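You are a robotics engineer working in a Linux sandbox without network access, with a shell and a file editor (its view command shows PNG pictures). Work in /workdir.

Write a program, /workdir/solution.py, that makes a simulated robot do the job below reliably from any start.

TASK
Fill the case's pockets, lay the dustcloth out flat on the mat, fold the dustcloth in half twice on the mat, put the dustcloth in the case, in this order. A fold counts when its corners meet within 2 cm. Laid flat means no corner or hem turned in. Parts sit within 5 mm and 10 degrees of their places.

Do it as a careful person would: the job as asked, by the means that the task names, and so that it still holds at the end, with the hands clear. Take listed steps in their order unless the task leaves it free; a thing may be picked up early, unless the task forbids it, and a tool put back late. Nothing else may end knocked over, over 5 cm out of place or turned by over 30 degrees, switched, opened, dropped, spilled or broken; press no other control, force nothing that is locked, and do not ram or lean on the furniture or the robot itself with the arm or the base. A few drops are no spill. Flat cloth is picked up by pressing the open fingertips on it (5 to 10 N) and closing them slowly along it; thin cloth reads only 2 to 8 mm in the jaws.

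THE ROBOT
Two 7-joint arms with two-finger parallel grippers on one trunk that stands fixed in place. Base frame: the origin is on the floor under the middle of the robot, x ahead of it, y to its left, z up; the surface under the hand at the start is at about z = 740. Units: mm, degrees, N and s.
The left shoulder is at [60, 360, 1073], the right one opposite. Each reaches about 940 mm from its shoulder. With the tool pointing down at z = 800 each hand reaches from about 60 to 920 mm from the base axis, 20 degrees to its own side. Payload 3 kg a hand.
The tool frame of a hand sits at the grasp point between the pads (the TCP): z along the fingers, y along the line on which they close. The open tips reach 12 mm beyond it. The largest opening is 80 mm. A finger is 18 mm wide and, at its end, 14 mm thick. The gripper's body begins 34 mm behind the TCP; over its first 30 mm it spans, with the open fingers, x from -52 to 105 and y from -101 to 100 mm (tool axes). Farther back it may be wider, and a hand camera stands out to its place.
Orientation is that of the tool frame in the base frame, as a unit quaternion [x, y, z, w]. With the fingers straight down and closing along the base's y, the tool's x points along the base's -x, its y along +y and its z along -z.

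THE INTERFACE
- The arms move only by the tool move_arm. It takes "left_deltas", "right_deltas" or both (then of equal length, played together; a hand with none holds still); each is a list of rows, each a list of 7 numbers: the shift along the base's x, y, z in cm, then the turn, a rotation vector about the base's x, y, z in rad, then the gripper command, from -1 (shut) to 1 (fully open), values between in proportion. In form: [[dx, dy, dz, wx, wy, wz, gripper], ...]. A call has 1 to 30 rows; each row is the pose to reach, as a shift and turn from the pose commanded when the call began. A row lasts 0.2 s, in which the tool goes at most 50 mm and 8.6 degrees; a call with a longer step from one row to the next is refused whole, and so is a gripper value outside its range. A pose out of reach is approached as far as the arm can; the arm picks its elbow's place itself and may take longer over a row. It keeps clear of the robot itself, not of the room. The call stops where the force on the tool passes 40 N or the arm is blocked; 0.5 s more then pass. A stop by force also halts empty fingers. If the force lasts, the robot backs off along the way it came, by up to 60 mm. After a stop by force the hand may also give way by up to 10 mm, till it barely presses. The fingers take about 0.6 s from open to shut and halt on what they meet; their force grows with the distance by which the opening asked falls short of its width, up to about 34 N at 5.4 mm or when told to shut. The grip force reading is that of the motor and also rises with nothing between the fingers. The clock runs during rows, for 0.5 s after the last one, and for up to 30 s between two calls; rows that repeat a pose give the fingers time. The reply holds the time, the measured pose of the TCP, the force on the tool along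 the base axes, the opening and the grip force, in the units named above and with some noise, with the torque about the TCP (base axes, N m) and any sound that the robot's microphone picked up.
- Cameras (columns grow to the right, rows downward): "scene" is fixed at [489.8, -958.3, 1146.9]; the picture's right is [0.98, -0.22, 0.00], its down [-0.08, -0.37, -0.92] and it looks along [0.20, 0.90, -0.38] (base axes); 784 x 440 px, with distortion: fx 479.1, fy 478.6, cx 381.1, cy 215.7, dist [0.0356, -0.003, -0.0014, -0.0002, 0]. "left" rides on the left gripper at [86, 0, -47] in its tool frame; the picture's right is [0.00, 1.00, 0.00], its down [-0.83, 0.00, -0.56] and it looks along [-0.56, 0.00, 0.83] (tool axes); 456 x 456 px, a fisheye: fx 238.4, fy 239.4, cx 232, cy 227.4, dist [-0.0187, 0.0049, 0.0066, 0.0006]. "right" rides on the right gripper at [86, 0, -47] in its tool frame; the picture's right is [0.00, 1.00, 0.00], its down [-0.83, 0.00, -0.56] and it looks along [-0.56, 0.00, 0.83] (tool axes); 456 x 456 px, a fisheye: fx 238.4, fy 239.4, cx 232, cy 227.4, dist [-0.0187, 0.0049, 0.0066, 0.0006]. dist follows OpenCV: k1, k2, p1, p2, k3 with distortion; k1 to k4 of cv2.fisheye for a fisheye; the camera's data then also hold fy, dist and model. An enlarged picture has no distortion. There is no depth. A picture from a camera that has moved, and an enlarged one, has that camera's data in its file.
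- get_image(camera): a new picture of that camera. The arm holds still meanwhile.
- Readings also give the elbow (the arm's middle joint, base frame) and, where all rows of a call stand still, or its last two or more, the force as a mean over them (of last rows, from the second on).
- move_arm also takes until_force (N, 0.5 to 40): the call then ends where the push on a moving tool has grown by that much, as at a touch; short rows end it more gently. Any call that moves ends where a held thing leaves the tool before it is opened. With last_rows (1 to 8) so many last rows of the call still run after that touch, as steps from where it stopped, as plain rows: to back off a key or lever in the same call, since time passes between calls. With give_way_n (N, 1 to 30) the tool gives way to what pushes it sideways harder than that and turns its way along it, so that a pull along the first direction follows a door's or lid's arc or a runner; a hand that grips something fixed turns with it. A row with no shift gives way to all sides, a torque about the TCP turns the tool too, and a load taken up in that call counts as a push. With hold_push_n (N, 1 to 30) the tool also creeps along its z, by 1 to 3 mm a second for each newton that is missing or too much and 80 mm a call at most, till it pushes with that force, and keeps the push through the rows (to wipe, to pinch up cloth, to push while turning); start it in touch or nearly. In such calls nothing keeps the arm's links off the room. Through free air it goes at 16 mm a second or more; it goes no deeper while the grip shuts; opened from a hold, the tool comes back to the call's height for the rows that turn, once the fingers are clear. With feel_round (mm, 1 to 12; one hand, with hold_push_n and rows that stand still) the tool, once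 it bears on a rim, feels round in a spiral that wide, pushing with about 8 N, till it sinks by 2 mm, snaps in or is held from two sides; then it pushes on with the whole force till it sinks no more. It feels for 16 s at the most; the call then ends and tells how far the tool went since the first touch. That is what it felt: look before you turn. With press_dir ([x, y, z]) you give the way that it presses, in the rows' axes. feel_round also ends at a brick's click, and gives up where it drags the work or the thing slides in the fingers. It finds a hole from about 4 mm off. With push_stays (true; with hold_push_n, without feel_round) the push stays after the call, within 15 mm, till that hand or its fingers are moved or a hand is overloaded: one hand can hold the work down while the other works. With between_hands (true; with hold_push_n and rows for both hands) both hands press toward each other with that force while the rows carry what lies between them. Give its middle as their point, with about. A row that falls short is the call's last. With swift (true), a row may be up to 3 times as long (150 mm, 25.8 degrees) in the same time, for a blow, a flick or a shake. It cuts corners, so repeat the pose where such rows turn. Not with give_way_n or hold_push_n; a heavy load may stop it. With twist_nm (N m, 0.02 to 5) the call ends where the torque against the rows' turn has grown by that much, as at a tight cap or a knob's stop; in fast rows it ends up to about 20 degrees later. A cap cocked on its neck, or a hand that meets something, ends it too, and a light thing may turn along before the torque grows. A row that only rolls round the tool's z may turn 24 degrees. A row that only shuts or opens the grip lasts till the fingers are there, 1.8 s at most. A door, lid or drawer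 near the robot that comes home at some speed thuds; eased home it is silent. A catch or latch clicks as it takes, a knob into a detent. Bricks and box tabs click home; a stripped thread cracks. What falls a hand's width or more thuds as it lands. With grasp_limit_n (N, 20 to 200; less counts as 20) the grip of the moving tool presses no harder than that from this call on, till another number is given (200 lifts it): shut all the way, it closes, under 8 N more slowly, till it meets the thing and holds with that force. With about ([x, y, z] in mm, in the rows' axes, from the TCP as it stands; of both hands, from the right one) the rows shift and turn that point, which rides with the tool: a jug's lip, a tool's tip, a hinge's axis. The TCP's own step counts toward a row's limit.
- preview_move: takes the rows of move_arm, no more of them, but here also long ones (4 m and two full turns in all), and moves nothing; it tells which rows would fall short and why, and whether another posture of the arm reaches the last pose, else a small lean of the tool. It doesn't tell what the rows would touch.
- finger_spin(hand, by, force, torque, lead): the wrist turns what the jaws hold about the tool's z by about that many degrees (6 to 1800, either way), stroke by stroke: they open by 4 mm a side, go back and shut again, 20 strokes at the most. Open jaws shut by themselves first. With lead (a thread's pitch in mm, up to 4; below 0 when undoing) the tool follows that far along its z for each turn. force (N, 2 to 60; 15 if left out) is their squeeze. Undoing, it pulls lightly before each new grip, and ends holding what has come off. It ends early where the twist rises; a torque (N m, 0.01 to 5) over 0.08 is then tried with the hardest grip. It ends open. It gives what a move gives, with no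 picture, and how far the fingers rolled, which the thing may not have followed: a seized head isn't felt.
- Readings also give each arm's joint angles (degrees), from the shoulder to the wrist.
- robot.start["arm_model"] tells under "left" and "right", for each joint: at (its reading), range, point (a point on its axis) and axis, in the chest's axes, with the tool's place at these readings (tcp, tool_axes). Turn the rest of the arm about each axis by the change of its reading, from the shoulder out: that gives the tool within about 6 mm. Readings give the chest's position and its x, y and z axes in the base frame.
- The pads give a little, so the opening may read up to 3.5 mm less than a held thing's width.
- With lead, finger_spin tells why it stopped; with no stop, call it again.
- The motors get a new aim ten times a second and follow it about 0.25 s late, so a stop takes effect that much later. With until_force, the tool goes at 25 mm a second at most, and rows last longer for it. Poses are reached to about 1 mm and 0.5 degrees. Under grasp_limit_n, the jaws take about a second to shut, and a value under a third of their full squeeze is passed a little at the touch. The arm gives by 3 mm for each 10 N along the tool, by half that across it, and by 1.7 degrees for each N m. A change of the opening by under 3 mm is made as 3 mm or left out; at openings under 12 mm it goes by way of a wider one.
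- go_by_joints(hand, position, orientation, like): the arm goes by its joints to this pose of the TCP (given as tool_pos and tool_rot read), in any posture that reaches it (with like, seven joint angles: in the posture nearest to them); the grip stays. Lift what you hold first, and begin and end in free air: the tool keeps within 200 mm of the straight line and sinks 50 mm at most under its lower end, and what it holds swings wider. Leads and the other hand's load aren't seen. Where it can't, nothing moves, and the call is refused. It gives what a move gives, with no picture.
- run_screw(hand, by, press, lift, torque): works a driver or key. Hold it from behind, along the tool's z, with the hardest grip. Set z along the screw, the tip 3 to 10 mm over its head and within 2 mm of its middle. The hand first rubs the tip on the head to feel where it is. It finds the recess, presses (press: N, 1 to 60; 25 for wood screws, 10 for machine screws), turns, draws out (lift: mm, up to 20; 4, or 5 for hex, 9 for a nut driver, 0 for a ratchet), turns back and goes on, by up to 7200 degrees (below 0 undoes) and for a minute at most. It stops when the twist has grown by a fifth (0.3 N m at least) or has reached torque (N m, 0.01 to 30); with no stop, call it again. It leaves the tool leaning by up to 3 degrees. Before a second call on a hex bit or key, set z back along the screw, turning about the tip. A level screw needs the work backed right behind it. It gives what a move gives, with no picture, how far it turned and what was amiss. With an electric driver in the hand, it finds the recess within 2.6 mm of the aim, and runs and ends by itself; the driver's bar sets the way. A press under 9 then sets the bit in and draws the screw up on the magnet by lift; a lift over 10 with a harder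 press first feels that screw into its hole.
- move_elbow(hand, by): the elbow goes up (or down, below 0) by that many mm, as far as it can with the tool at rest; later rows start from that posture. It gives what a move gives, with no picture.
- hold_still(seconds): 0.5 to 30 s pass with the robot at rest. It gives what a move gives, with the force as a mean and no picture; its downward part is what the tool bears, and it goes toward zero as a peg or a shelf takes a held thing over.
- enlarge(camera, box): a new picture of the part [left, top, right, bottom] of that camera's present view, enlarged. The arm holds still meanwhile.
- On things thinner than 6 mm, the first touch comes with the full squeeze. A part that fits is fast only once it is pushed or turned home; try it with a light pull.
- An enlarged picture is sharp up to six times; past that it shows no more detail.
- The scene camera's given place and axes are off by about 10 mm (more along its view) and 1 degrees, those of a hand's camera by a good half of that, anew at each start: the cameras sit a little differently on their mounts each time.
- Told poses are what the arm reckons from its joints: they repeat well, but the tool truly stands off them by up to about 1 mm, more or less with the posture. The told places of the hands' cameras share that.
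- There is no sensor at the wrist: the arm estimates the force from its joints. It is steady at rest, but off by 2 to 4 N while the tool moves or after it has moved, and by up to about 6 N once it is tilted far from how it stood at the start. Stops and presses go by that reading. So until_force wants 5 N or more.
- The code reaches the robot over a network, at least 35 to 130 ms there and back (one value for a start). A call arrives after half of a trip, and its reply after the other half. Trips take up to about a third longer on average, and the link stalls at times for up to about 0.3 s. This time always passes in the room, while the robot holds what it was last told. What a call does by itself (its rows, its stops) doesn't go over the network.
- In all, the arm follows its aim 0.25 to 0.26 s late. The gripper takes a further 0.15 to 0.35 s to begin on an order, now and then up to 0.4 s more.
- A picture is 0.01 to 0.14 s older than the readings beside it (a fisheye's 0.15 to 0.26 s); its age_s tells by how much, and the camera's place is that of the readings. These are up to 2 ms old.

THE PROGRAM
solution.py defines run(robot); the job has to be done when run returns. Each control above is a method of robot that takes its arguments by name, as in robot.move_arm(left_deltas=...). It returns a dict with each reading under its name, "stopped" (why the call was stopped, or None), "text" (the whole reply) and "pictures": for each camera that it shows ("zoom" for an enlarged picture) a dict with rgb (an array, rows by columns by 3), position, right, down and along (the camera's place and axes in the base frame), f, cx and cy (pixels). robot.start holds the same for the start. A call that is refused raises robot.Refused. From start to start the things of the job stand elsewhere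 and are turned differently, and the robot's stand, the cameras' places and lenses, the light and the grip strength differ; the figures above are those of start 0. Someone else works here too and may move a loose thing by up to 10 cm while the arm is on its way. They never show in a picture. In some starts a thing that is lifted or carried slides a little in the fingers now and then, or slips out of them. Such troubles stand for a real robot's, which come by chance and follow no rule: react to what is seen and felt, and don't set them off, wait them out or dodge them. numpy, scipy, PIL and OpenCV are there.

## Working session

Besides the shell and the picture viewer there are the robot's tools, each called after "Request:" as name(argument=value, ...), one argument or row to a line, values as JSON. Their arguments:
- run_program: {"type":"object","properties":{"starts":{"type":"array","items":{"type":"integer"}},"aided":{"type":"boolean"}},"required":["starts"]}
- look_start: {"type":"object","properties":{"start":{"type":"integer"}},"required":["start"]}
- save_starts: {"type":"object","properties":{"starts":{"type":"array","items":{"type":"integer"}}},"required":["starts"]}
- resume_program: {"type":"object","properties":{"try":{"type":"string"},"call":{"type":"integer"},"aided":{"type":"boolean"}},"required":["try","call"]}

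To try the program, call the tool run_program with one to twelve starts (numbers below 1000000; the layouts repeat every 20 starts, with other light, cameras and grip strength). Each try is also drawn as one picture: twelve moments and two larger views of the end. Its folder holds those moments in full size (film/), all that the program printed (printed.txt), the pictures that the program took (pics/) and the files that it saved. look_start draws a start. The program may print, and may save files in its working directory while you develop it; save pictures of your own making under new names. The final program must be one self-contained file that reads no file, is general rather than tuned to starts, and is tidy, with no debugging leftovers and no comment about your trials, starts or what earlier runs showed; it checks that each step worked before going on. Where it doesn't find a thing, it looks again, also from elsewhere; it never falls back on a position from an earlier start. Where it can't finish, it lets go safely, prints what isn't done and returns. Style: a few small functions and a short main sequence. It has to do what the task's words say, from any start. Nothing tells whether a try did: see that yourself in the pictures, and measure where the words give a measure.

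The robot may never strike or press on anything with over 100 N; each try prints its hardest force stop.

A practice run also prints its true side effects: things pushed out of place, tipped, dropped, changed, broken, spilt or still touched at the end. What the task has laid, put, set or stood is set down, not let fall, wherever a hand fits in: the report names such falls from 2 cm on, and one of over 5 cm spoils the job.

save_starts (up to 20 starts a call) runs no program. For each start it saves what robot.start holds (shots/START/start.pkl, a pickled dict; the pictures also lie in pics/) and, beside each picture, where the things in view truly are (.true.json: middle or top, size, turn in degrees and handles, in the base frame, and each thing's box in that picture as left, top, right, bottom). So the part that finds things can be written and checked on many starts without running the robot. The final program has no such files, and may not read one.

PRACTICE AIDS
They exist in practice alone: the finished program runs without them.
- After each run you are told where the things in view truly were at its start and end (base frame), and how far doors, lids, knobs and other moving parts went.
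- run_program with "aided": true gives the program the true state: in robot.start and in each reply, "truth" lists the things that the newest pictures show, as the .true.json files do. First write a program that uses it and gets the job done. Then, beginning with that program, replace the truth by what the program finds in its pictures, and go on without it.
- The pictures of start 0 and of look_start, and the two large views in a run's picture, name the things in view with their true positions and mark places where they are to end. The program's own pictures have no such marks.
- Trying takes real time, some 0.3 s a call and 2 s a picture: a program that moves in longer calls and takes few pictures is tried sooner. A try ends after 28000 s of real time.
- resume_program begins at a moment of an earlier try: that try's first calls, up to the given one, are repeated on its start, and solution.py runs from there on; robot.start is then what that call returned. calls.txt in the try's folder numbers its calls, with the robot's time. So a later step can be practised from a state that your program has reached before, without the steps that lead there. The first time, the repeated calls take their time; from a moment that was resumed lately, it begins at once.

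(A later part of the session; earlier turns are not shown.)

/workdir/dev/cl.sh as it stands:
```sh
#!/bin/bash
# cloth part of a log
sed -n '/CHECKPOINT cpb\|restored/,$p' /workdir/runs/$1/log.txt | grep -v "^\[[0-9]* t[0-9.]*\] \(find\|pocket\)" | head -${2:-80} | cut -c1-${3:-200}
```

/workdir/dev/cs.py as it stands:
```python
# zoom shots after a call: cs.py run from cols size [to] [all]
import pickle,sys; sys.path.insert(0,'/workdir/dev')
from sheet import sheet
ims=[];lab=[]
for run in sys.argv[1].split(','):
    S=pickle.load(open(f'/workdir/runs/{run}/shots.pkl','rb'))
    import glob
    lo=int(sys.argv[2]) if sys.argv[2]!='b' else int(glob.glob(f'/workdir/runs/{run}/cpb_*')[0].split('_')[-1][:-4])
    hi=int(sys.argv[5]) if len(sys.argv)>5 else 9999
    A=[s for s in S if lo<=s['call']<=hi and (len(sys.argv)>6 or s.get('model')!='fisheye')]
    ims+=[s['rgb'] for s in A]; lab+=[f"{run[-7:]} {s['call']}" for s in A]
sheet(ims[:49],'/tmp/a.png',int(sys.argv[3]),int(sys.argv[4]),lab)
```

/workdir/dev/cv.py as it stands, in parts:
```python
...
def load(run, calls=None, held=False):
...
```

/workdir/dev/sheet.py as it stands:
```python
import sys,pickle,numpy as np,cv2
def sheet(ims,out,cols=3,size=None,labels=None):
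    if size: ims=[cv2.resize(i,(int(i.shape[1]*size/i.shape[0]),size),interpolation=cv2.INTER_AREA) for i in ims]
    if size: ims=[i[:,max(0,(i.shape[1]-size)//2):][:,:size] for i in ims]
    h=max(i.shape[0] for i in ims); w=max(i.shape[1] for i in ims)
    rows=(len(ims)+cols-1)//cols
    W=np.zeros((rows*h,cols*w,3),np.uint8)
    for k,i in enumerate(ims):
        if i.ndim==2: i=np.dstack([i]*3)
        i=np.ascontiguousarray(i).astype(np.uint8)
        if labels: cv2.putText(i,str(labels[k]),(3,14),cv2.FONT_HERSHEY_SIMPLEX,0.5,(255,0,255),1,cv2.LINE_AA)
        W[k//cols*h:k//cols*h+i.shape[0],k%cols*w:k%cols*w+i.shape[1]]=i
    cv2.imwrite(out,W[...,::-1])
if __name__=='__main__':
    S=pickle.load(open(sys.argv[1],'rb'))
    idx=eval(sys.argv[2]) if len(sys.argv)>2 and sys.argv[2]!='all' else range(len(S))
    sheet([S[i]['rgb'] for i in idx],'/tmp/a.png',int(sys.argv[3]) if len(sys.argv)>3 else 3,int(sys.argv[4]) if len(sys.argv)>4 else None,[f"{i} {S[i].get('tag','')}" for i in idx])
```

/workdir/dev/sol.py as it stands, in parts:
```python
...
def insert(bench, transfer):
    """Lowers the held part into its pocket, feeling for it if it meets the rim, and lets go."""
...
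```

```bash
cd /workdir && for s in 6 10; do echo === $s; dev/cl.sh 123_start$s 230 170 | grep -v -E "touch|\[elbow\]| shut | press |elbow|CHECK" ; done | head -230
```

```text
=== 6
[192 t317.9] cloth [702.1 329.  743. ] 21 ([[623, 350, 741], [699, 256, 742], [743, 237, 741], [730, 416, 741]], 0.2, [121, 165, 126, 48, 163, 179])
[192 t317.9] corners [21.3 51.7  9.5 73.7]
[192 t317.9] flat? 98.7 [856.5 326.2 743. ] 50.6 282.0
[193 t320.2] grasp ('left', array([735., 269., -80.,   0.]))
[208 t369.2] cloth [663.7 111.9 743. ] 35 ([[720, -72, 743], [647, 73, 743], [656, 345, 783], [665, 37, 742]], 0.33, [162, 424, 122, 275, 40, 311])
[208 t369.2] tail [718.4 -71.6 -53.8 394.4   0.9] [715.   -8.   29.  330.9   0.6]
[210 t376.2] grasp ('left', array([700., -47., -34.,   0.]))
[224 t416.7] cloth [667.  126.8 743. ] 46 ([[671, 347, 781], [733, 17, 743], [589, -95, 743], [716, 152, 743]], 0.44, [338, 451, 204, 182, 136, 278])
[224 t416.7] tail [ 584.1  -90.1 -107.8  418.9    0.6] [729.5  16.5 -36.  309.3   0.8]
[224 t416.7] grasp ('right', array([ 594.,  -61., -108.,    0.]))
[232 t443.7] stretch 387.7 447.1 2.3 2.3
[241 t460.2] cloth [637.8 -27.  743. ] 47 ([[592, 214, 745], [756, -68, 745], [593, -247, 743], [742, 4, 754]], 0.47, [326, 461, 258, 242, 74, 292])
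[241 t460.2] corners [ -3.  130.3  -1.5   1.4]
[241 t460.2] flat? 145.9 [567.2  -0.7 743. ] 42.4 53.7
[241 t460.2] hem [591.1 213.4] [752.9 -68.8] 0.8 325.3 1 True
[241 t460.2] hem [748.6  11.9] [ 583.6 -244.7] 0.9 305.1 1 True
[241 t460.2] grasp ('left', array([719.,  26.,  46.,   0.])) ('right', array([ 575., -215.,  -74.,    0.]))
[252 t501.1] stretch 279.9 301.6 1.7 2.3
[258 t514.8] cloth [743.2  -9.5 743. ] 82 ([[606, 164, 746], [647, -187, 743], [882, -205, 743], [878, 107, 755]], 0.8, [353, 461, 278, 236, 374, 312])
[258 t514.8] corners [15.  -2.2  0.7 -3.7]
[258 t514.8] flat? 53.9 [736.3 -23.4 743. ] -4.8 4.3
[258 t514.8] hem [605.3 164.3] [ 645.4 -186.3] 1.0 352.9 2 True
[258 t514.8] hem [889. 103.] [ 880.3 -201.7] 1.0 304.8 0 True
[258 t514.8] grasp ('left', array([636., 153.,  89.,   0.])) ('right', array([ 673., -169.,  -78.,    0.]))
   [stop] 262 stopped in row 12 (right hand): the held thing left the tool; the comm [0.2, 0.0, 3.4] [-0.4, -0.6, 0.6]
[267 t539.2] stretch 323.3 336.4 2.0 2.0
[273 t554.9] cloth [630.  -40.2 743. ] 69 ([[528, 140, 655], [528, -206, 655], [736, -218, 749], [722, 114, 755]], 0.72, [346, 425, 220, 229, 387, 332])
[273 t554.9] stroke [717. 115. 869. 134.   0.  22.] [ 727. -211.  868. -196.  -40.   22.]
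[281 t572.8] cloth [722.5 -20.6 743. ] 99 ([[591, 163, 746], [576, -188, 743], [873, -204, 746], [873, 132, 751]], 0.97, [351, 463, 284, 297, 437, 336])
[281 t572.8] corners [19.9  2.2  1.4 -0.7]
[281 t572.8] flat? 13.8 [724.5 -21.5 743. ] -2.8 5.8
[281 t572.8] stroke [852. 111. 884. 140.   0.  22.]
[289 t588.4] cloth [722.3 -20.6 743. ] 99 ([[591, 163, 746], [576, -188, 743], [873, -204, 746], [880, 138, 755]], 0.97, [351, 463, 290, 297, 446, 342])
[289 t588.4] corners [ 2.3  1.3  1.1 -1.5]
[289 t588.4] flat? 13.8 [724.3 -21.6 743. ] -2.8 5.4
[289 t588.4] hem [588.5 163.2] [ 574.9 -188. ] 1.0 351.5 2 True
[289 t588.4] hem [883.5 141.4] [ 871.4 -204.6] 1.0 346.3 1 True
[289 t588.4] grasp ('left', array([619., 150.,  86.,   0.])) ('right', array([ 606., -178.,  -91.,    0.]))
[297 t610.5] stretch 328.6 330.0 2.0 2.0
[303 t625.1] cloth [631.4 -31.9 743. ] 71 ([[530, 145, 654], [530, -200, 653], [736, -212, 749], [733, 136, 755]], 0.71, [345, 423, 227, 228, 406, 348])
[303 t625.1] stroke [727. 131. 869. 134.   0.  22.] [ 728. -205.  868. -196.  -40.   22.]
[311 t643.0] cloth [714.5 -24.5 743. ] 99 ([[578, 154, 747], [575, -198, 743], [872, -202, 745], [869, 137, 754]], 0.95, [352, 462, 292, 297, 446, 339])
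[311 t643.0] corners [-0.2 -0.5  0.9 -2.5]
[311 t643.0] flat? 15.6 [717.3 -25.5 743. ] -1.1 -2.9
[311 t643.0] hem [576.1 155.1] [ 575.8 -198.9] 1.0 354.1 2 True
[311 t643.0] hem [873.  141.1] [ 870.5 -203.5] 1.0 344.5 0 True
[311 t643.0] grasp ('left', array([607., 143.,  87.,   0.])) ('right', array([ 607., -187.,  -89.,    0.]))
[319 t669.1] stretch 330.2 332.5 2.3 2.0
[325 t683.5] cloth [631.9 -31.2 743. ] 71 ([[530, 144, 655], [530, -203, 653], [737, -211, 748], [732, 140, 755]], 0.71, [347, 421, 225, 228, 411, 351])
[325 t683.5] stroke [728. 132. 869. 134.   0.  22.] [ 729. -204.  868. -196.  -40.   22.]
[333 t701.3] cloth [716.  -23.9 743. ] 99 ([[581, 154, 746], [575, -198, 743], [872, -202, 745], [871, 139, 754]], 0.96, [352, 460, 290, 297, 449, 341])
[333 t701.3] corners [ 0.4  1.4  0.9 -0.1]
[333 t701.3] flat? 14.6 [718.5 -24.6 743. ] -1.4 -2.2
[333 t701.3] hem [579.5 155.4] [ 574.5 -197.6] 1.0 353.1 2 True
[333 t701.3] hem [875.  142.8] [ 871.  -201.3] 1.0 344.2 1 True
[333 t701.3] grasp ('left', array([610., 143.,  87.,   0.])) ('right', array([ 605., -186.,  -90.,    0.]))
[341 t728.1] stretch 328.6 331.3 2.0 2.3
[347 t742.5] cloth [631.2 -30.2 743. ] 71 ([[529, 146, 655], [527, -197, 653], [734, -211, 747], [733, 139, 754]], 0.71, [343, 422, 227, 228, 407, 350])
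[347 t742.5] stroke [728. 131. 869. 134.   0.  22.] [ 727. -204.  868. -196.  -40.   22.]
[355 t760.6] cloth [716.1 -24.7 743. ] 99 ([[579, 153, 745], [576, -198, 743], [873, -203, 745], [870, 139, 755]], 0.96, [351, 462, 292, 297, 447, 342])
[355 t760.6] corners [-0.3  0.9  1.3 -0.8]
[355 t760.6] flat? 12.5 [718.1 -25.5 743. ] -1.1 -3.2
[355 t760.6] hem [577.6 154.4] [ 574.2 -197.4] 1.0 351.8 2 True
[355 t760.6] hem [874.  142.5] [ 870.6 -203.6] 1.0 346.0 1 True
[355 t760.6] grasp ('left', array([608., 142.,  87.,   0.])) ('right', array([ 604., -185.,  -87.,    0.]))
[363 t787.5] stretch 326.4 328.6 2.0 2.3
[369 t801.9] cloth [631.7 -32.5 743. ] 71 ([[529, 143, 654], [530, -201, 654], [737, -212, 747], [733, 139, 754]], 0.71, [344, 422, 227, 227, 408, 351])
[369 t801.9] stroke [727. 132. 869. 134.   0.  22.] [ 728. -204.  868. -196.  -40.   22.]
[377 t819.9] cloth [715.8 -27.8 743. ] 100 ([[576, 148, 746], [577, -203, 743], [874, -203, 745], [867, 139, 755]], 0.98, [351, 460, 291, 297, 449, 342])
[377 t819.9] corners [-0.1 -0.5  3.1 -1.6]
[377 t819.9] flat? 10.6 [717.4 -28.9 743. ] -0.3 -5.0
[377 t819.9] hem [575.2 149.5] [ 576.7 -202.1] 1.0 351.7 2 True
[377 t819.9] hem [871.3 143.3] [ 873.  -203.5] 1.0 346.7 1 True
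[377 t819.9] grasp ('left', array([606., 137.,  88.,   0.])) ('right', array([ 608., -191.,  -90.,    0.]))
[385 t846.6] stretch 327.7 329.4 2.0 2.3
[391 t861.1] cloth [631.6 -30.9 743. ] 71 ([[530, 144, 655], [527, -198, 654], [735, -211, 747], [733, 140, 754]], 0.72, [342, 420, 226, 228, 408, 351])
[391 t861.1] stroke [727. 133. 869. 134.   0.  22.] [ 727. -204.  868. -196.  -40.   22.]
[399 t879.2] cloth [717. -25. 743.] 99 ([[582, 153, 745], [578, -198, 743], [875, -202, 746], [871, 137, 756]], 0.95, [351, 460, 290, 297, 445, 339])
[399 t879.2] corners [ 2.1 -0.5  2.9 -0.8]
[399 t879.2] flat? 17.4 [720. -25. 743.] -1.0 -2.9
[399 t879.2] hem [580.3 154.3] [ 577.3 -197.2] 1.0 351.6 2 True
[399 t879.2] hem [876.  141.1] [ 873.6 -202.3] 1.0 343.4 1 True
[399 t879.2] grasp ('left', array([611., 142.,  87.,   0.])) ('right', array([ 608., -185.,  -88.,    0.]))
[407 t905.5] stretch 327.4 330.2 2.3 2.3
[413 t919.7] cloth [632.1 -32.3 743. ] 71 ([[529, 143, 655], [530, -201, 655], [736, -212, 747], [733, 139, 755]], 0.71, [344, 421, 227, 226, 408, 351])
[413 t919.7] stroke [728. 132. 869. 134.   0.  22.] [ 728. -205.  868. -196.  -40.   22.]
[421 t937.7] cloth [714.8 -25.2 743. ] 99 ([[579, 152, 745], [576, -199, 743], [872, -202, 745], [869, 138, 755]], 0.95, [351, 460, 291, 296, 447, 340])
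[421 t937.7] corners [-2.6  3.1  5.  -1.1]
[421 t937.7] flat? 14.6 [717.2 -25.8 743. ] -1.1 -4.3
[421 t937.7] hem [578.3 152.7] [ 575.9 -199.2] 1.0 351.9 2 True
[421 t937.7] hem [874.  141.3] [ 870.9 -202.4] 1.0 343.7 0 True
[421 t937.7] grasp ('left', array([609., 140.,  87.,   0.])) ('right', array([ 607., -188.,  -89.,    0.]))
[429 t964.4] stretch 328.0 329.7 2.3 2.0
[435 t978.8] cloth [632.1 -30.8 743. ] 71 ([[531, 143, 655], [528, -201, 654], [737, -210, 747], [733, 142, 755]], 0.72, [344, 419, 225, 229, 412, 352])
[435 t978.8] stroke [728. 134. 869. 134.   0.  22.] [ 730. -203.  868. -196.  -40.   22.]
[443 t996.8] cloth [713.8 -24.4 743. ] 99 ([[578, 153, 745], [573, -198, 743], [870, -203, 745], [868, 139, 754]], 0.96, [351, 460, 290, 297, 448, 342])
[443 t996.8] corners [-1.2  1.3  1.3 -1.5]
[443 t996.8] flat? 14.9 [716.4 -25.  743. ] -1.2 -2.8
[443 t996.8] hem [577.  153.2] [ 572.3 -198. ] 1.0 351.2 2 True
[443 t996.8] hem [873.  143.2] [ 868.9 -202.9] 1.0 346.1 1 True
[443 t996.8] grasp ('left', array([608., 141.,  88.,   0.])) ('right', array([ 603., -187.,  -91.,    0.]))
[451 t1023.7] stretch 328.6 329.5 2.0 2.0
[457 t1038.1] cloth [632.2 -30.7 743. ] 72 ([[532, 143, 655], [527, -203, 654], [738, -210, 747], [734, 142, 754]], 0.71, [346, 419, 225, 231, 415, 352])
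[457 t1038.1] stroke [728. 135. 869. 134.   0.  22.] [ 730. -203.  868. -196.  -40.   22.]
[465 t1056.1] cloth [716.  -24.6 743. ] 99 ([[583, 154, 745], [575, -198, 743], [872, -202, 745], [873, 136, 754]], 0.95, [352, 459, 291, 297, 448, 338])
[465 t1056.1] corners [ 2.2  0.6  1.3 -1.5]
[465 t1056.1] flat? 16.9 [718.7 -25.  743. ] -1.8 -2.7
[465 t1056.1] hem [581.5 155.8] [ 574.5 -198.2] 1.0 354.1 2 True
[465 t1056.1] hem [877.  140.3] [ 870.4 -202.3] 1.0 342.7 1 True
[465 t1056.1] grasp ('left', array([612., 143.,  86.,   0.])) ('right', array([ 605., -186.,  -89.,    0.]))
[473 t1082.6] stretch 329.7 332.0 2.3 2.0
[479 t1097.2] cloth [632.1 -31.8 743. ] 72 ([[532, 140, 656], [527, -203, 654], [738, -211, 747], [732, 140, 755]], 0.72, [343, 417, 223, 231, 412, 351])
[479 t1097.2] stroke [728. 132. 869. 134.   0.  22.] [ 729. -204.  868. -196.  -40.   22.]
[487 t1115.0] cloth [717.5 -26.  743. ] 100 ([[580, 151, 745], [577, -200, 743], [874, -203, 746], [870, 140, 754]], 0.97, [351, 460, 290, 297, 449, 343])
[487 t1115.0] corners [ 0.5  1.2  3.1 -3.8]
[487 t1115.0] flat? 14.0 [719.5 -26.3 743. ] -0.6 -4.8
[487 t1115.0] hem [578.7 151.9] [ 576.9 -199.7] 1.0 351.6 2 True
[487 t1115.0] hem [874.8 143.1] [ 873.6 -204.2] 1.0 347.3 0 True
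[487 t1115.0] grasp ('left', array([609., 140.,  88.,   0.])) ('right', array([ 607., -187.,  -88.,    0.]))
[495 t1141.5] stretch 326.8 329.0 2.3 2.3
[501 t1155.9] cloth [632.1 -31.6 743. ] 72 ([[531, 144, 654], [528, -202, 653], [737, -212, 747], [734, 140, 754]], 0.72, [346, 422, 226, 229, 412, 352])
[501 t1155.9] stroke [728. 133. 869. 134.   0.  22.] [ 729. -205.  868. -196.  -40.   22.]
[509 t1173.7] cloth [717.2 -26.1 743. ] 99 ([[581, 153, 746], [577, -201, 743], [875, -202, 746], [872, 138, 754]], 0.96, [354, 461, 291, 298, 450, 340])
[509 t1173.7] corners [ 0.3  2.5  0.9 -2.9]
[509 t1173.7] flat? 16.5 [720.  -26.5 743. ] -0.9 -5.6
[509 t1173.7] hem [579.  152.1] [ 576.4 -201. ] 1.0 353.1 2 True
[509 t1173.7] hem [876.  141.4] [ 874.2 -203.4] 1.0 344.8 1 True
[509 t1173.7] grasp ('left', array([609., 139.,  86.,   0.])) ('right', array([ 607., -189.,  -88.,    0.]))
   [stop] 513 stopped in row 7 (right hand): the held thing left the tool; the comma [0.9, -0.5, 2.1] [-1.9, -0.7, 0.9]
[518 t1203.0] stretch 327.0 329.2 2.0 2.3
[524 t1217.3] cloth [631.7 -30.  743. ] 71 ([[530, 145, 655], [529, -200, 654], [737, -210, 748], [733, 142, 754]], 0.71, [345, 421, 226, 228, 411, 352])
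[524 t1217.3] stroke [727. 135. 869. 134.   0.  22.] [ 729. -203.  868. -196.  -40.   22.]
[532 t1235.3] cloth [713.1 -24.4 743. ] 99 ([[580, 155, 745], [571, -196, 743], [868, -203, 746], [870, 138, 755]], 0.97, [351, 459, 291, 297, 448, 341])
[532 t1235.3] corners [ 0.3  3.   1.3 -1.6]
[532 t1235.3] flat? 15.9 [715.7 -24.9 743. ] -1.5 -2.0
[532 t1235.3] hem [579.1 156. ] [ 570.8 -196.9] 1.0 352.9 2 True
[532 t1235.3] hem [874. 142.] [ 866.4 -204.6] 1.0 346.7 1 True
[532 t1235.3] grasp ('left', array([609., 143.,  86.,   0.])) ('right', array([ 602., -186.,  -90.,    0.]))
[540 t1257.1] stretch 328.6 330.5 2.0 2.0
[547 t1273.1] cloth [631.9 -29.8 743. ] 72 ([[532, 145, 655], [527, -203, 654], [737, -209, 748], [734, 143, 754]], 0.72, [348, 420, 225, 230, 415, 352])
[547 t1273.1] stroke [727. 137. 869. 134.   0.  22.] [ 729. -202.  868. -196.  -40.   22.]
real 1507 cpu 75
=== 10
[195 t326.5] cloth [778.8 322.9 743. ] 25 ([[683, 314, 741], [765, 230, 741], [806, 229, 741], [791, 436, 743]], 0.25, [117, 150, 163, 41, 208, 208])
[195 t326.5] corners [33.4 18.1 74.2 18.9]
[195 t326.5] flat? 95.7 [657.4 417.8 743. ] 81.1 293.0
[196 t329.0] grasp ('left', array([713., 326., 136.,   0.]))
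[209 t369.1] cloth [674.3 192.2 743. ] 31 ([[652, 322, 756], [663, 205, 743], [684, 30, 747], [693, 199, 746]], 0.3, [118, 294, 130, 176, 31, 169])
[209 t369.1] tail [682.   33.  -86.6 286.6   0.9] [ 605.   120.6 -164.   209.2    0.1]
[211 t376.2] grasp ('left', array([ 680.,   64., -107.,    0.]))
   [stop] 215 stopped in row 9 (left hand): the held thing left the tool; the comman [0.7, 1.4, 1.8] [0.9, -0.6, 1.0]
[226 t417.0] cloth [676.2  96.6 743. ] 34 ([[701, -93, 743], [663, 79, 742], [660, 349, 772], [641, 9, 752]], 0.34, [176, 445, 119, 272, 74, 341])
[226 t417.0] tail [700.  -92.  -95.9 413.    1. ] [751.  -47.5 -20.4 376.3   0.6]
[226 t417.0] grasp ('right', array([703., -61., -96.,   0.]))
[234 t441.7] stretch 382.9 438.8 2.0 2.2
[243 t458.4] cloth [634.5 -25.  743. ] 51 ([[580, -269, 742], [773, 8, 743], [574, 195, 747], [728, -86, 752]], 0.51, [338, 464, 236, 273, 105, 320])
[243 t458.4] corners [ -1.5 182.    5.1   2.7]
[243 t458.4] flat? 146.2 [561.1   2.6 743. ] 49.7 37.9
[243 t458.4] hem [572.6 197.6] [728.  -88.8] 0.5 325.8 1 True
[243 t458.4] hem [772.    8.9] [ 579.7 -267.4] 1.0 336.7 1 True
[243 t458.4] grasp ('left', array([741.,  20.,  51.,   0.])) ('right', array([ 585., -237., -100.,    0.]))
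[254 t492.0] stretch 300.6 310.8 2.0 2.4
[260 t506.3] cloth [726.2 -13.7 743. ] 85 ([[864, -207, 743], [850, 135, 743], [591, 158, 743], [621, -184, 743]], 0.83, [342, 456, 244, 260, 393, 343])
[260 t506.3] corners [-2.4  1.7 15.  -0.3]
[260 t506.3] flat? 39.2 [725.6 -20.  743. ] -3.0 1.0
[260 t506.3] hem [590.8 159.8] [ 620.5 -183.5] 1.0 344.6 2 True
[260 t506.3] hem [857.8 151.2] [ 859.2 -205. ] 0.6 356.2 1 True
[260 t506.3] grasp ('left', array([623., 143.,  92.,   0.])) ('right', array([ 649., -168.,  -81.,    0.]))
[268 t532.8] stretch 312.0 325.9 2.2 2.4
[274 t547.6] cloth [629.7 -37.6 743. ] 69 ([[737, -215, 743], [737, 130, 743], [532, 140, 655], [531, -204, 652]], 0.72, [345, 419, 225, 223, 403, 344])
[274 t547.6] stroke [732. 120. 869. 134.   0.  22.] [ 729. -206.  868. -196.  -40.   22.]
[282 t566.1] cloth [715.6 -26.2 743. ] 102 ([[865, -208, 743], [868, 143, 743], [572, 151, 743], [569, -199, 743]], 1.0, [351, 463, 296, 296, 454, 350])
[282 t566.1] corners [1.7 3.3 1.2 5. ]
[282 t566.1] flat? 6.6 [715.4 -26.7 743. ] -0.5 -3.0
[283 t568.1] stroke [595. 130. 543.  92.   0.  10.] [ 592. -180.  543. -218.    0.   10.]
[291 t583.0] cloth [669.3 -58.1 743. ] 103 ([[818, -237, 743], [818, 116, 743], [522, 116, 741], [521, -237, 740]], 1.0, [353, 461, 297, 296, 461, 353])
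[291 t583.0] at edge? 5.4 [669.2 -58.1 743. ] 0.2 [669. -60.   0.]
[300 t609.4] span 276.1 2.4 2.4
[311 t632.0] cloth [659.6 -13.  743. ] 50 ([[804, 73, 748], [809, 54, 743], [516, 71, 738], [509, 68, 732]], 0.51, [20, 288, 295, 294, 301, 10])
[311 t632.0] strip 804.0 [  74. -103.] [  76. -101.]
[311 t632.0] stagger [ 0. 19.]
[311 t632.0] mishap the first fold is not neat
[319 t645.1] cloth [660.  -12.6 743. ] 50 ([[804, 73, 748], [809, 54, 743], [516, 71, 738], [509, 68, 732]], 0.51, [20, 288, 295, 294, 301, 10])
[319 t645.1] corners [-1.3  5.9  3.1  0.7]
[319 t645.1] flat? 146.4 [659.9  73.9 743. ] 0.6 51.5
[320 t649.2] grasp ('left', array([784.,  51.,  49.,  12.]))
[333 t684.8] cloth [655.9  83.6 743. ] 53 ([[662, -4, 743], [671, 331, 769], [690, 57, 743], [635, -99, 743]], 0.49, [336, 67, 99, 276, 432, 165])
[333 t684.8] tail [ 641.1 -110.   -87.5  430.8    0.8] [761.  -23.5 -18.1 355.    0.8]
[333 t684.8] grasp ('right', array([640., -79., -87.,   0.]))
[341 t714.0] stretch 399.8 429.5 1.9 2.4
[350 t730.8] cloth [663.  -40.7 743. ] 52 ([[790, -92, 743], [599, 187, 741], [792, 5, 744], [594, -253, 755]], 0.5, [338, 97, 254, 265, 440, 325])
[350 t730.8] corners [ 3.5 22.8  3.9  1.3]
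[350 t730.8] flat? 146.3 [592.9 -19.7 743. ] 50.1 26.8
[350 t730.8] hem [594.3 185.6] [787.5 -91.3] 1.0 337.6 1 True
[350 t730.8] hem [790.5   6.5] [ 577.7 -260. ] 0.7 341.0 1 True
[350 t730.8] grasp ('left', array([603., 156., 107.,   0.])) ('right', array([ 756., -100.,  -55.,    0.]))
[361 t765.5] stretch 298.2 316.4 2.4 2.4
[367 t779.5] cloth [728.9 -33.2 743. ] 86 ([[857, -194, 743], [858, 146, 744], [637, 132, 742], [590, -198, 743]], 0.82, [340, 393, 267, 221, 436, 333])
[367 t779.5] corners [-1.1 24.3  5.6 -2.3]
[367 t779.5] flat? 34.3 [723.5 -28.8 743. ] -2.3 -6.7
[367 t779.5] hem [636.6 151.3] [ 589.  -196.7] 1.0 351.2 2 True
[367 t779.5] hem [873.1 147.3] [ 860.  -208.6] 0.2 356.2 0 False
[367 t779.5] grasp ('left', array([666., 137.,  84.,   0.])) ('right', array([ 620., -187.,  -93.,    0.]))
[375 t807.9] stretch 328.0 336.7 2.0 2.4
[381 t822.4] cloth [626.2 -20.4 743. ] 66 ([[734, -189, 746], [722, 159, 743], [532, 132, 642], [527, -208, 652]], 0.71, [348, 393, 228, 217, 425, 340])
[381 t822.4] stroke [716. 148. 869. 134.   0.  22.] [ 727. -181.  868. -196.  -40.   22.]
[389 t840.8] cloth [715.8 -32.  743. ] 102 ([[869, -204, 745], [868, 145, 743], [573, 140, 743], [572, -213, 743]], 0.99, [349, 454, 297, 295, 465, 353])
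[389 t840.8] corners [2.7 3.6 1.3 0.9]
[389 t840.8] flat? 7.2 [715.9 -31.7 743. ] 0.2 -3.0
[390 t842.8] stroke [593. 123. 543.  92.   0.  10.] [ 595. -187.  543. -218.   -0.   10.]
[398 t857.9] cloth [668.7 -61.5 743. ] 102 ([[819, -235, 743], [818, 116, 743], [522, 109, 740], [521, -242, 740]], 0.99, [351, 454, 298, 296, 465, 351])
[398 t857.9] at edge? 12.6 [668.6 -61.6 743. ] 0.2 [669. -60.   0.]
[407 t885.9] span 278.3 2.4 2.4
[418 t908.3] cloth [658.4 -13.1 743. ] 51 ([[802, 73, 745], [805, 75, 745], [511, 70, 742], [528, 45, 739]], 0.5, [4, 291, 275, 294, 279, 30])
[418 t908.3] strip 804.0 [  75. -103.] [  77. -103.]
[418 t908.3] stagger [1. 1.]
[423 t924.9] hooked 10.5 2.6
[436 t952.6] cloth [727.7 -12.4 743. ] 26 ([[800, 72, 743], [805, 73, 743], [810, 68, 747], [784, 51, 757]], 0.27, [5, 11, 30, 8, 33, 33])
[436 t952.6] stagger [14. 13.]
[436 t952.6] packet 19.1 [728.8 -13.5 743. ] -1.9 [11.3  5.6] 19.1
[436 t952.6] mishap the corners of the folded cloth do not meet
[445 t967.2] cloth [728.4 -11.7 743. ] 27 ([[800, 72, 743], [805, 73, 743], [810, 68, 747], [784, 51, 757]], 0.27, [5, 11, 30, 8, 33, 33])
[445 t967.2] corners [7.3 0.3 0.9 6.1]
[445 t967.2] flat? 146.3 [624.  -63.7 743. ] 85.7 -79.8
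[446 t971.2] grasp ('left', array([787.,  47.,  43.,  12.]))
[459 t1002.5] cloth [682.3 173.4 743. ] 33 ([[614, 67, 743], [629, 101, 746], [669, 336, 787], [670, 319, 783]], 0.36, [37, 278, 261, 242, 225, 17])
[459 t1002.5] tail [738.9  22.9 -26.  304.6   0.6] [722.   37.8 156.9 286.6   0.5]
[461 t1009.6] grasp ('left', array([711.,  37., -26.,   0.]))
[476 t1050.2] cloth [676.9 174.9 743. ] 35 ([[708, 245, 765], [698, 174, 743], [760, 23, 743], [638, 58, 759]], 0.33, [75, 229, 200, 163, 132, 128])
```

```bash
cd /workdir && for s in 7 8 9 11 12 18; do echo === $s; dev/cl.sh 123_start$s 230 170 | grep -E "stagger|packet|mishap|stop|in bay|stretch|strip|flat\?" | grep -v CHECK; done | cut -c1-140 | head -130
```

```text
=== 7
[184 t303.5] flat? 108.8 [876.8 270.3 743. ] 42.9 261.0
[222 t420.1] stretch 381.0 443.2 1.8 1.8
[231 t436.9] flat? 146.2 [558.9  -0.5 743. ] 26.8 56.0
[239 t459.8] stretch 293.9 303.7 2.2 2.1
[245 t474.0] flat? 47.5 [706.9 -28.  743. ] -0.5 -12.9
[253 t498.9] stretch 287.8 298.4 2.6 2.1
[259 t512.9] flat? 32.5 [721.1 -13.9 743. ] -0.7 3.7
[267 t540.8] stretch 329.3 335.0 2.1 2.2
   [stop] 276 stopped in row 6 (left hand): the force on the tool passed its limit a [-9.3, 5.6, 13.0] [-2.5, 0.3, 2.4] [741.0, 124.7, 756.7
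[276 t564.0] mishap stopped in row 6 (left hand): the force on the tool passed its limit at 40 N (the readings are from after the stop); the
[284 t578.5] flat? 79.3 [669.9 -30.1 743. ] 0.7 38.0
[292 t605.9] stretch 315.9 321.0 1.3 2.1
[303 t637.1] mishap a pose was out of reach
[311 t651.9] flat? 5.6 [722.8 -28.7 743. ] -0.6 -7.2
[340 t719.2] strip 801.0 [  74. -104.] [  74. -105.]
[340 t719.2] stagger [1. 2.]
[358 t764.1] stagger [12. 12.]
[358 t764.1] packet 6.8 [724.7 -13.2 743. ] -0.9 [11.4  7. ] 17.0
   [stop] 362 stopped in row 3 (right hand): the held thing left the tool; the comma [1.6, 1.6, 2.0] [-1.9, 1.4, -0.5]
[362 t777.2] mishap the folded cloth would not be gripped
[370 t789.9] flat? 146.2 [836.4  38.2 743. ] 85.8 -78.5
[392 t856.0] stretch 382.2 442.7 1.8 1.8
[401 t872.9] flat? 145.9 [573.6  -9.5 743. ] 42.6 43.3
[412 t918.3] stretch 291.5 316.0 2.4 2.1
[418 t932.2] flat? 35.1 [706.8 -34.7 743. ] -0.7 -18.7
[426 t960.1] stretch 327.9 338.8 2.2 2.2
[440 t993.1] flat? 6.7 [712.6 -30.5 743. ] 0.8 -1.0
[448 t1008.6] flat? 6.3 [712.5 -30.  743. ] 0.9 -0.7
[453 t1020.8] mishap a pose was out of reach
[462 t1036.4] flat? 5.9 [667.2 -58.8 743. ] 0.7 44.3
[470 t1053.0] flat? 7.3 [722.2 -32.4 743. ] -0.4 -11.3
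[499 t1119.3] strip 802.0 [  72. -107.] [  72. -106.]
[499 t1119.3] stagger [3. 2.]
[518 t1163.3] stagger [7. 0.]
[518 t1163.3] packet 3.9 [724.6 -15.9 743. ] -0.0 [6. 6.] 7.0
[532 t1200.1] stagger [3. 1.]
[532 t1200.1] packet 2.9 [ 672.1 -440.8  743. ] -89.0 [5.7 4.5] 3.2
[532 t1200.1] in bay [ -3. -14.]
=== 8
[178 t297.4] flat? 99.9 [598.5 428.7 743. ] 68.9 261.4
[216 t405.5] stretch 378.1 440.2 2.5 1.9
[225 t423.4] flat? 137.0 [551.6 -81.3 743. ] -44.0 17.5
[271 t556.9] stretch 355.4 417.9 1.9 1.9
[280 t573.8] flat? 146.3 [577.8 -18.7 743. ] 51.2 18.5
[291 t612.3] stretch 278.9 343.8 1.9 2.2
[297 t626.4] flat? 27.7 [744.6 -31.2 743. ] -3.3 -8.0
[305 t654.7] stretch 326.4 336.9 2.2 2.2
[319 t688.0] flat? 8.9 [718.4 -31.9 743. ] -0.1 -4.0
[348 t755.5] strip 805.0 [  71. -107.] [  73. -105.]
[348 t755.5] stagger [1. 2.]
[367 t801.0] stagger [4. 1.]
[367 t801.0] packet 4.1 [730.8 -14.9 743. ] 0.8 [5.5 7. ] 4.1
[380 t836.9] stagger [2. 2.]
[380 t836.9] packet 2.9 [ 674.2 -432.1  743. ] -89.0 [5.2 5. ] 2.8
[380 t836.9] in bay [ -2.3 -20.5]
=== 9
[220 t366.1] flat? 112.6 [837.2 231.4 743. ] 11.6 260.0
[275 t530.9] stretch 390.1 435.1 2.5 2.5
[284 t548.2] flat? 146.4 [567.4 -48.2 743. ] -40.5 25.4
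[295 t580.9] stretch 291.9 301.1 2.1 2.8
[301 t595.2] flat? 146.1 [714.   -8.4 743. ] -6.0 21.2
   [stop] 305 stopped in row 8 (right hand): the held thing left the tool; the comma [-2.0, 1.3, 4.3] [0.4, -0.5, 1.1]
[310 t628.4] stretch 300.4 322.6 2.1 2.5
[316 t642.4] flat? 31.6 [725.9 -18.2 743. ] -4.2 5.3
[325 t670.7] stretch 330.5 335.3 2.1 2.3
[339 t703.8] flat? 7.8 [717.2 -31.9 743. ] 1.7 -1.0
[368 t770.9] strip 803.0 [  72. -106.] [  73. -105.]
[368 t770.9] stagger [1. 1.]
[387 t817.0] stagger [11.  2.]
[387 t817.0] packet 7.0 [730.9 -14.  743. ] -0.4 [9. 9.] 11.2
[400 t853.8] stagger [ 7. 10.]
[400 t853.8] packet 4.6 [ 677.2 -435.7  743. ] -89.4 [6.2 8.8] 12.2
[400 t853.8] in bay [ -2. -21.]
=== 11
[230 t389.5] flat? 107.5 [906.2 303.1 743. ] 8.2 242.8
   [stop] 264 stopped in row 14 (right hand): the held thing left the tool; the comm [-0.7, -0.5, 0.6] [-0.4, -0.4, 1.0]
[273 t515.6] stretch 355.0 413.0 2.0 2.2
[283 t534.6] flat? 146.2 [569.8  25.9 743. ] -46.5 16.5
[294 t571.2] stretch 279.6 322.7 2.7 2.1
[300 t585.2] flat? 28.6 [729.1  73.6 743. ] -1.9 -2.8
[308 t611.9] stretch 330.6 333.4 2.2 2.2
[322 t643.8] flat? 7.1 [717.9  65.4 743. ] 0.9 -4.0
[350 t706.8] strip 804.0 [103. -74.] [105. -74.]
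[350 t706.8] stagger [2. 1.]
[369 t751.2] stagger [1. 6.]
[369 t751.2] packet 4.1 [728.8  14.2 743. ] 0.2 [6.1 6.1] 6.1
[382 t791.0] stagger [3. 5.]
[382 t791.0] packet 3.7 [ 673.6 -336.1  743. ] 88.5 [5.9 6.2] 5.8
[382 t791.0] in bay [  0.  -18.1]
=== 12
[201 t345.2] flat? 108.6 [817.7 313.2 743. ] 11.2 234.0
   [stop] 236 stopped in row 4 (right hand): the held thing left the tool; the comma [-0.5, 0.2, -0.5] [-0.6, -2.4, 0.2]
   [stop] 239 stopped in row 12 (right hand): the held thing left the tool; the comm [-0.6, 0.1, -0.4] [-2.0, -1.2, 0.9]
[244 t477.8] stretch 350.0 410.0 2.1 2.3
[254 t496.8] flat? 146.4 [569.4  36.3 743. ] -48.9 26.2
[265 t525.4] stretch 292.7 321.3 2.1 1.7
[271 t539.1] flat? 36.8 [728.5  65.1 743. ] 3.8 0.3
[279 t567.4] stretch 285.6 315.1 2.3 2.3
[285 t581.4] flat? 47.2 [753.7  78.3 743. ] -1.3 1.4
[293 t603.0] stretch 330.6 334.6 2.1 2.1
[307 t637.5] flat? 7.5 [718.4  71.2 743. ] 0.5 -4.0
[336 t703.5] strip 803.0 [106.  -73.8] [104. -74.]
[336 t703.5] stagger [2. 3.]
[355 t746.9] stagger [1. 8.]
[355 t746.9] packet 5.4 [730.8  14.7 743. ] 0.3 [ 6.1 10. ] 8.1
[368 t786.7] stagger [5. 4.]
[368 t786.7] packet 2.7 [ 673.8 -335.6  743. ] 89.0 [4.8 4.6] 6.4
[368 t786.7] in bay [ -3. -21.]
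=== 18
[209 t338.4] flat? 103.2 [895.1 246.3 743. ] 27.3 268.0
[249 t455.8] stretch 384.1 432.8 2.2 2.9
[258 t472.1] flat? 118.3 [524.3 -50.  743. ] 45.0 27.4
[280 t538.2] stretch 373.4 434.4 1.9 1.8
[289 t554.9] flat? 146.2 [574.3 -18.3 743. ] 50.3 18.8
[300 t595.4] stretch 301.5 319.0 2.2 2.1
[306 t609.0] flat? 28.8 [732.5 -25.2 743. ] -0.4 -4.8
[314 t635.9] stretch 331.5 338.3 2.2 2.2
[328 t668.0] flat? 7.0 [719.  -28.5 743. ] 0.2 -5.0
[357 t733.1] strip 806.0 [  73. -107.] [  73. -106.]
[357 t733.1] stagger [0. 3.]
[375 t776.3] stagger [2. 3.]
[375 t776.3] packet 3.6 [730.  -15.7 743. ] -0.1 [5.3 7. ] 3.6
[388 t812.8] stagger [2. 2.]
[388 t812.8] packet 3.1 [ 674.9 -433.6  743. ] 88.7 [5.8 4.7] 2.8
[388 t812.8] in bay [ -3.5 -21.5]
```

```bash
cd /workdir && python3 dev/cs.py 123_start6 241 4 500 335
```

```text
(no output)
```

View /tmp/a.png

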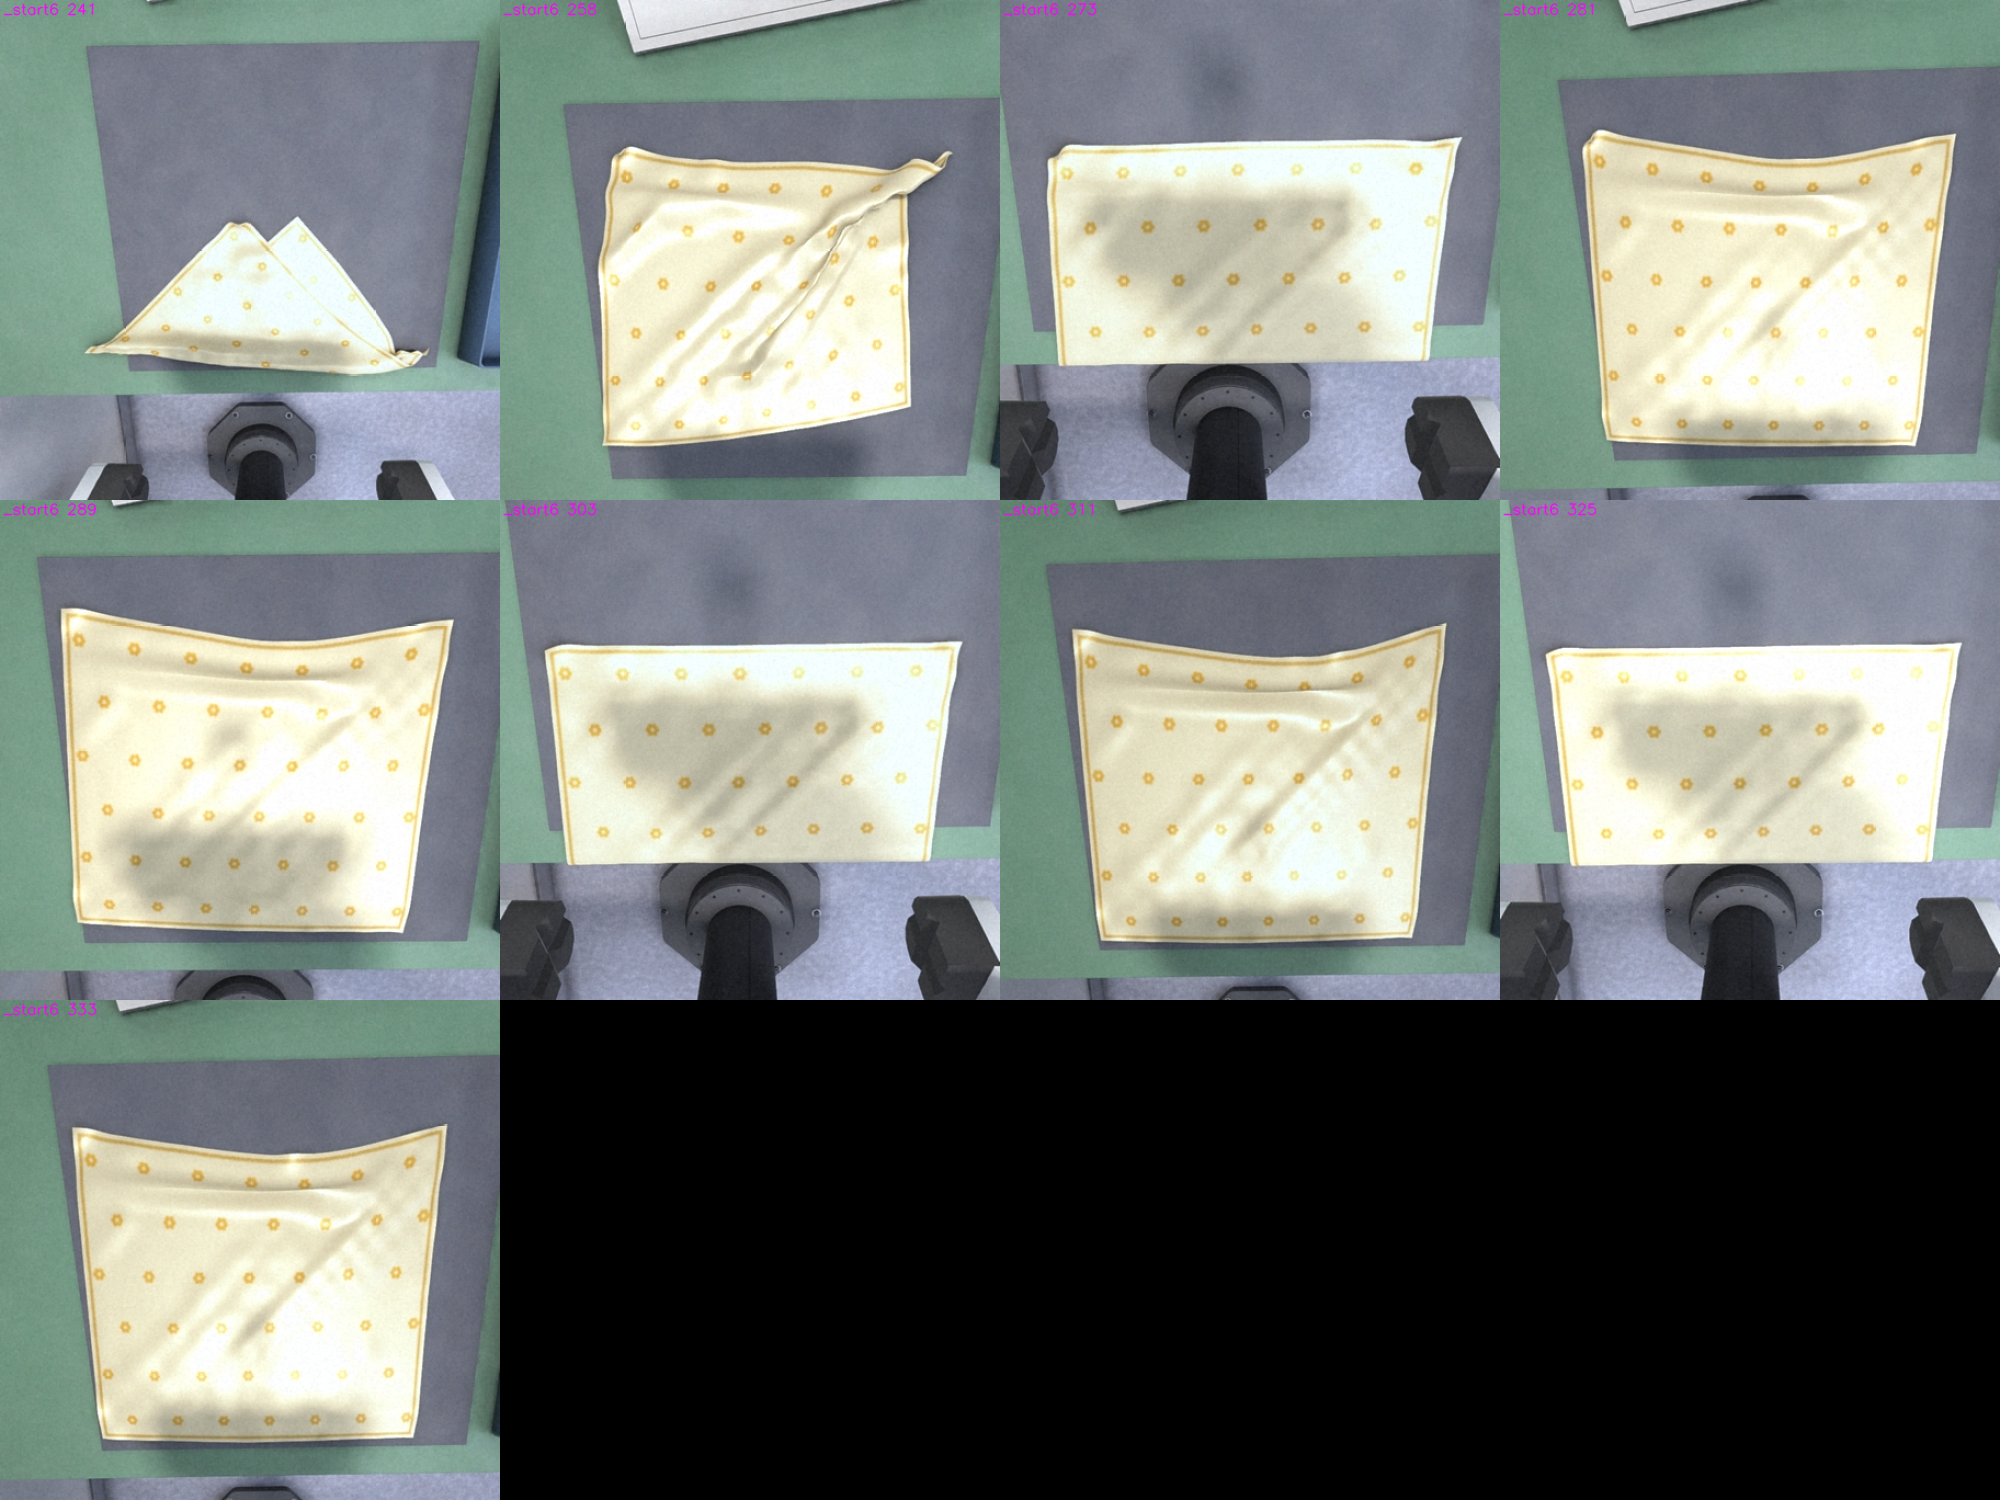

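```bash
cd /workdir && python3 - <<'E'
import pickle,sys; sys.path.insert(0,'dev')
from sheet import sheet
ims=[];lab=[]
for s,calls in ((1,(251,260,280,298,311,450,468,481)),(9,(339,368,387,400)),(10,(291,311,398,418,436)),(7,(340,358,370))):
    S=pickle.load(open(f'runs/123_start{s}/shots.pkl','rb'))
    for p in S:
        if p['call'] in calls: ims.append(p['rgb']); lab.append(f"{s} {p['call']}")
sheet(ims,'/tmp/a.png',5,400,lab)
E
```

```text
(no output)
```

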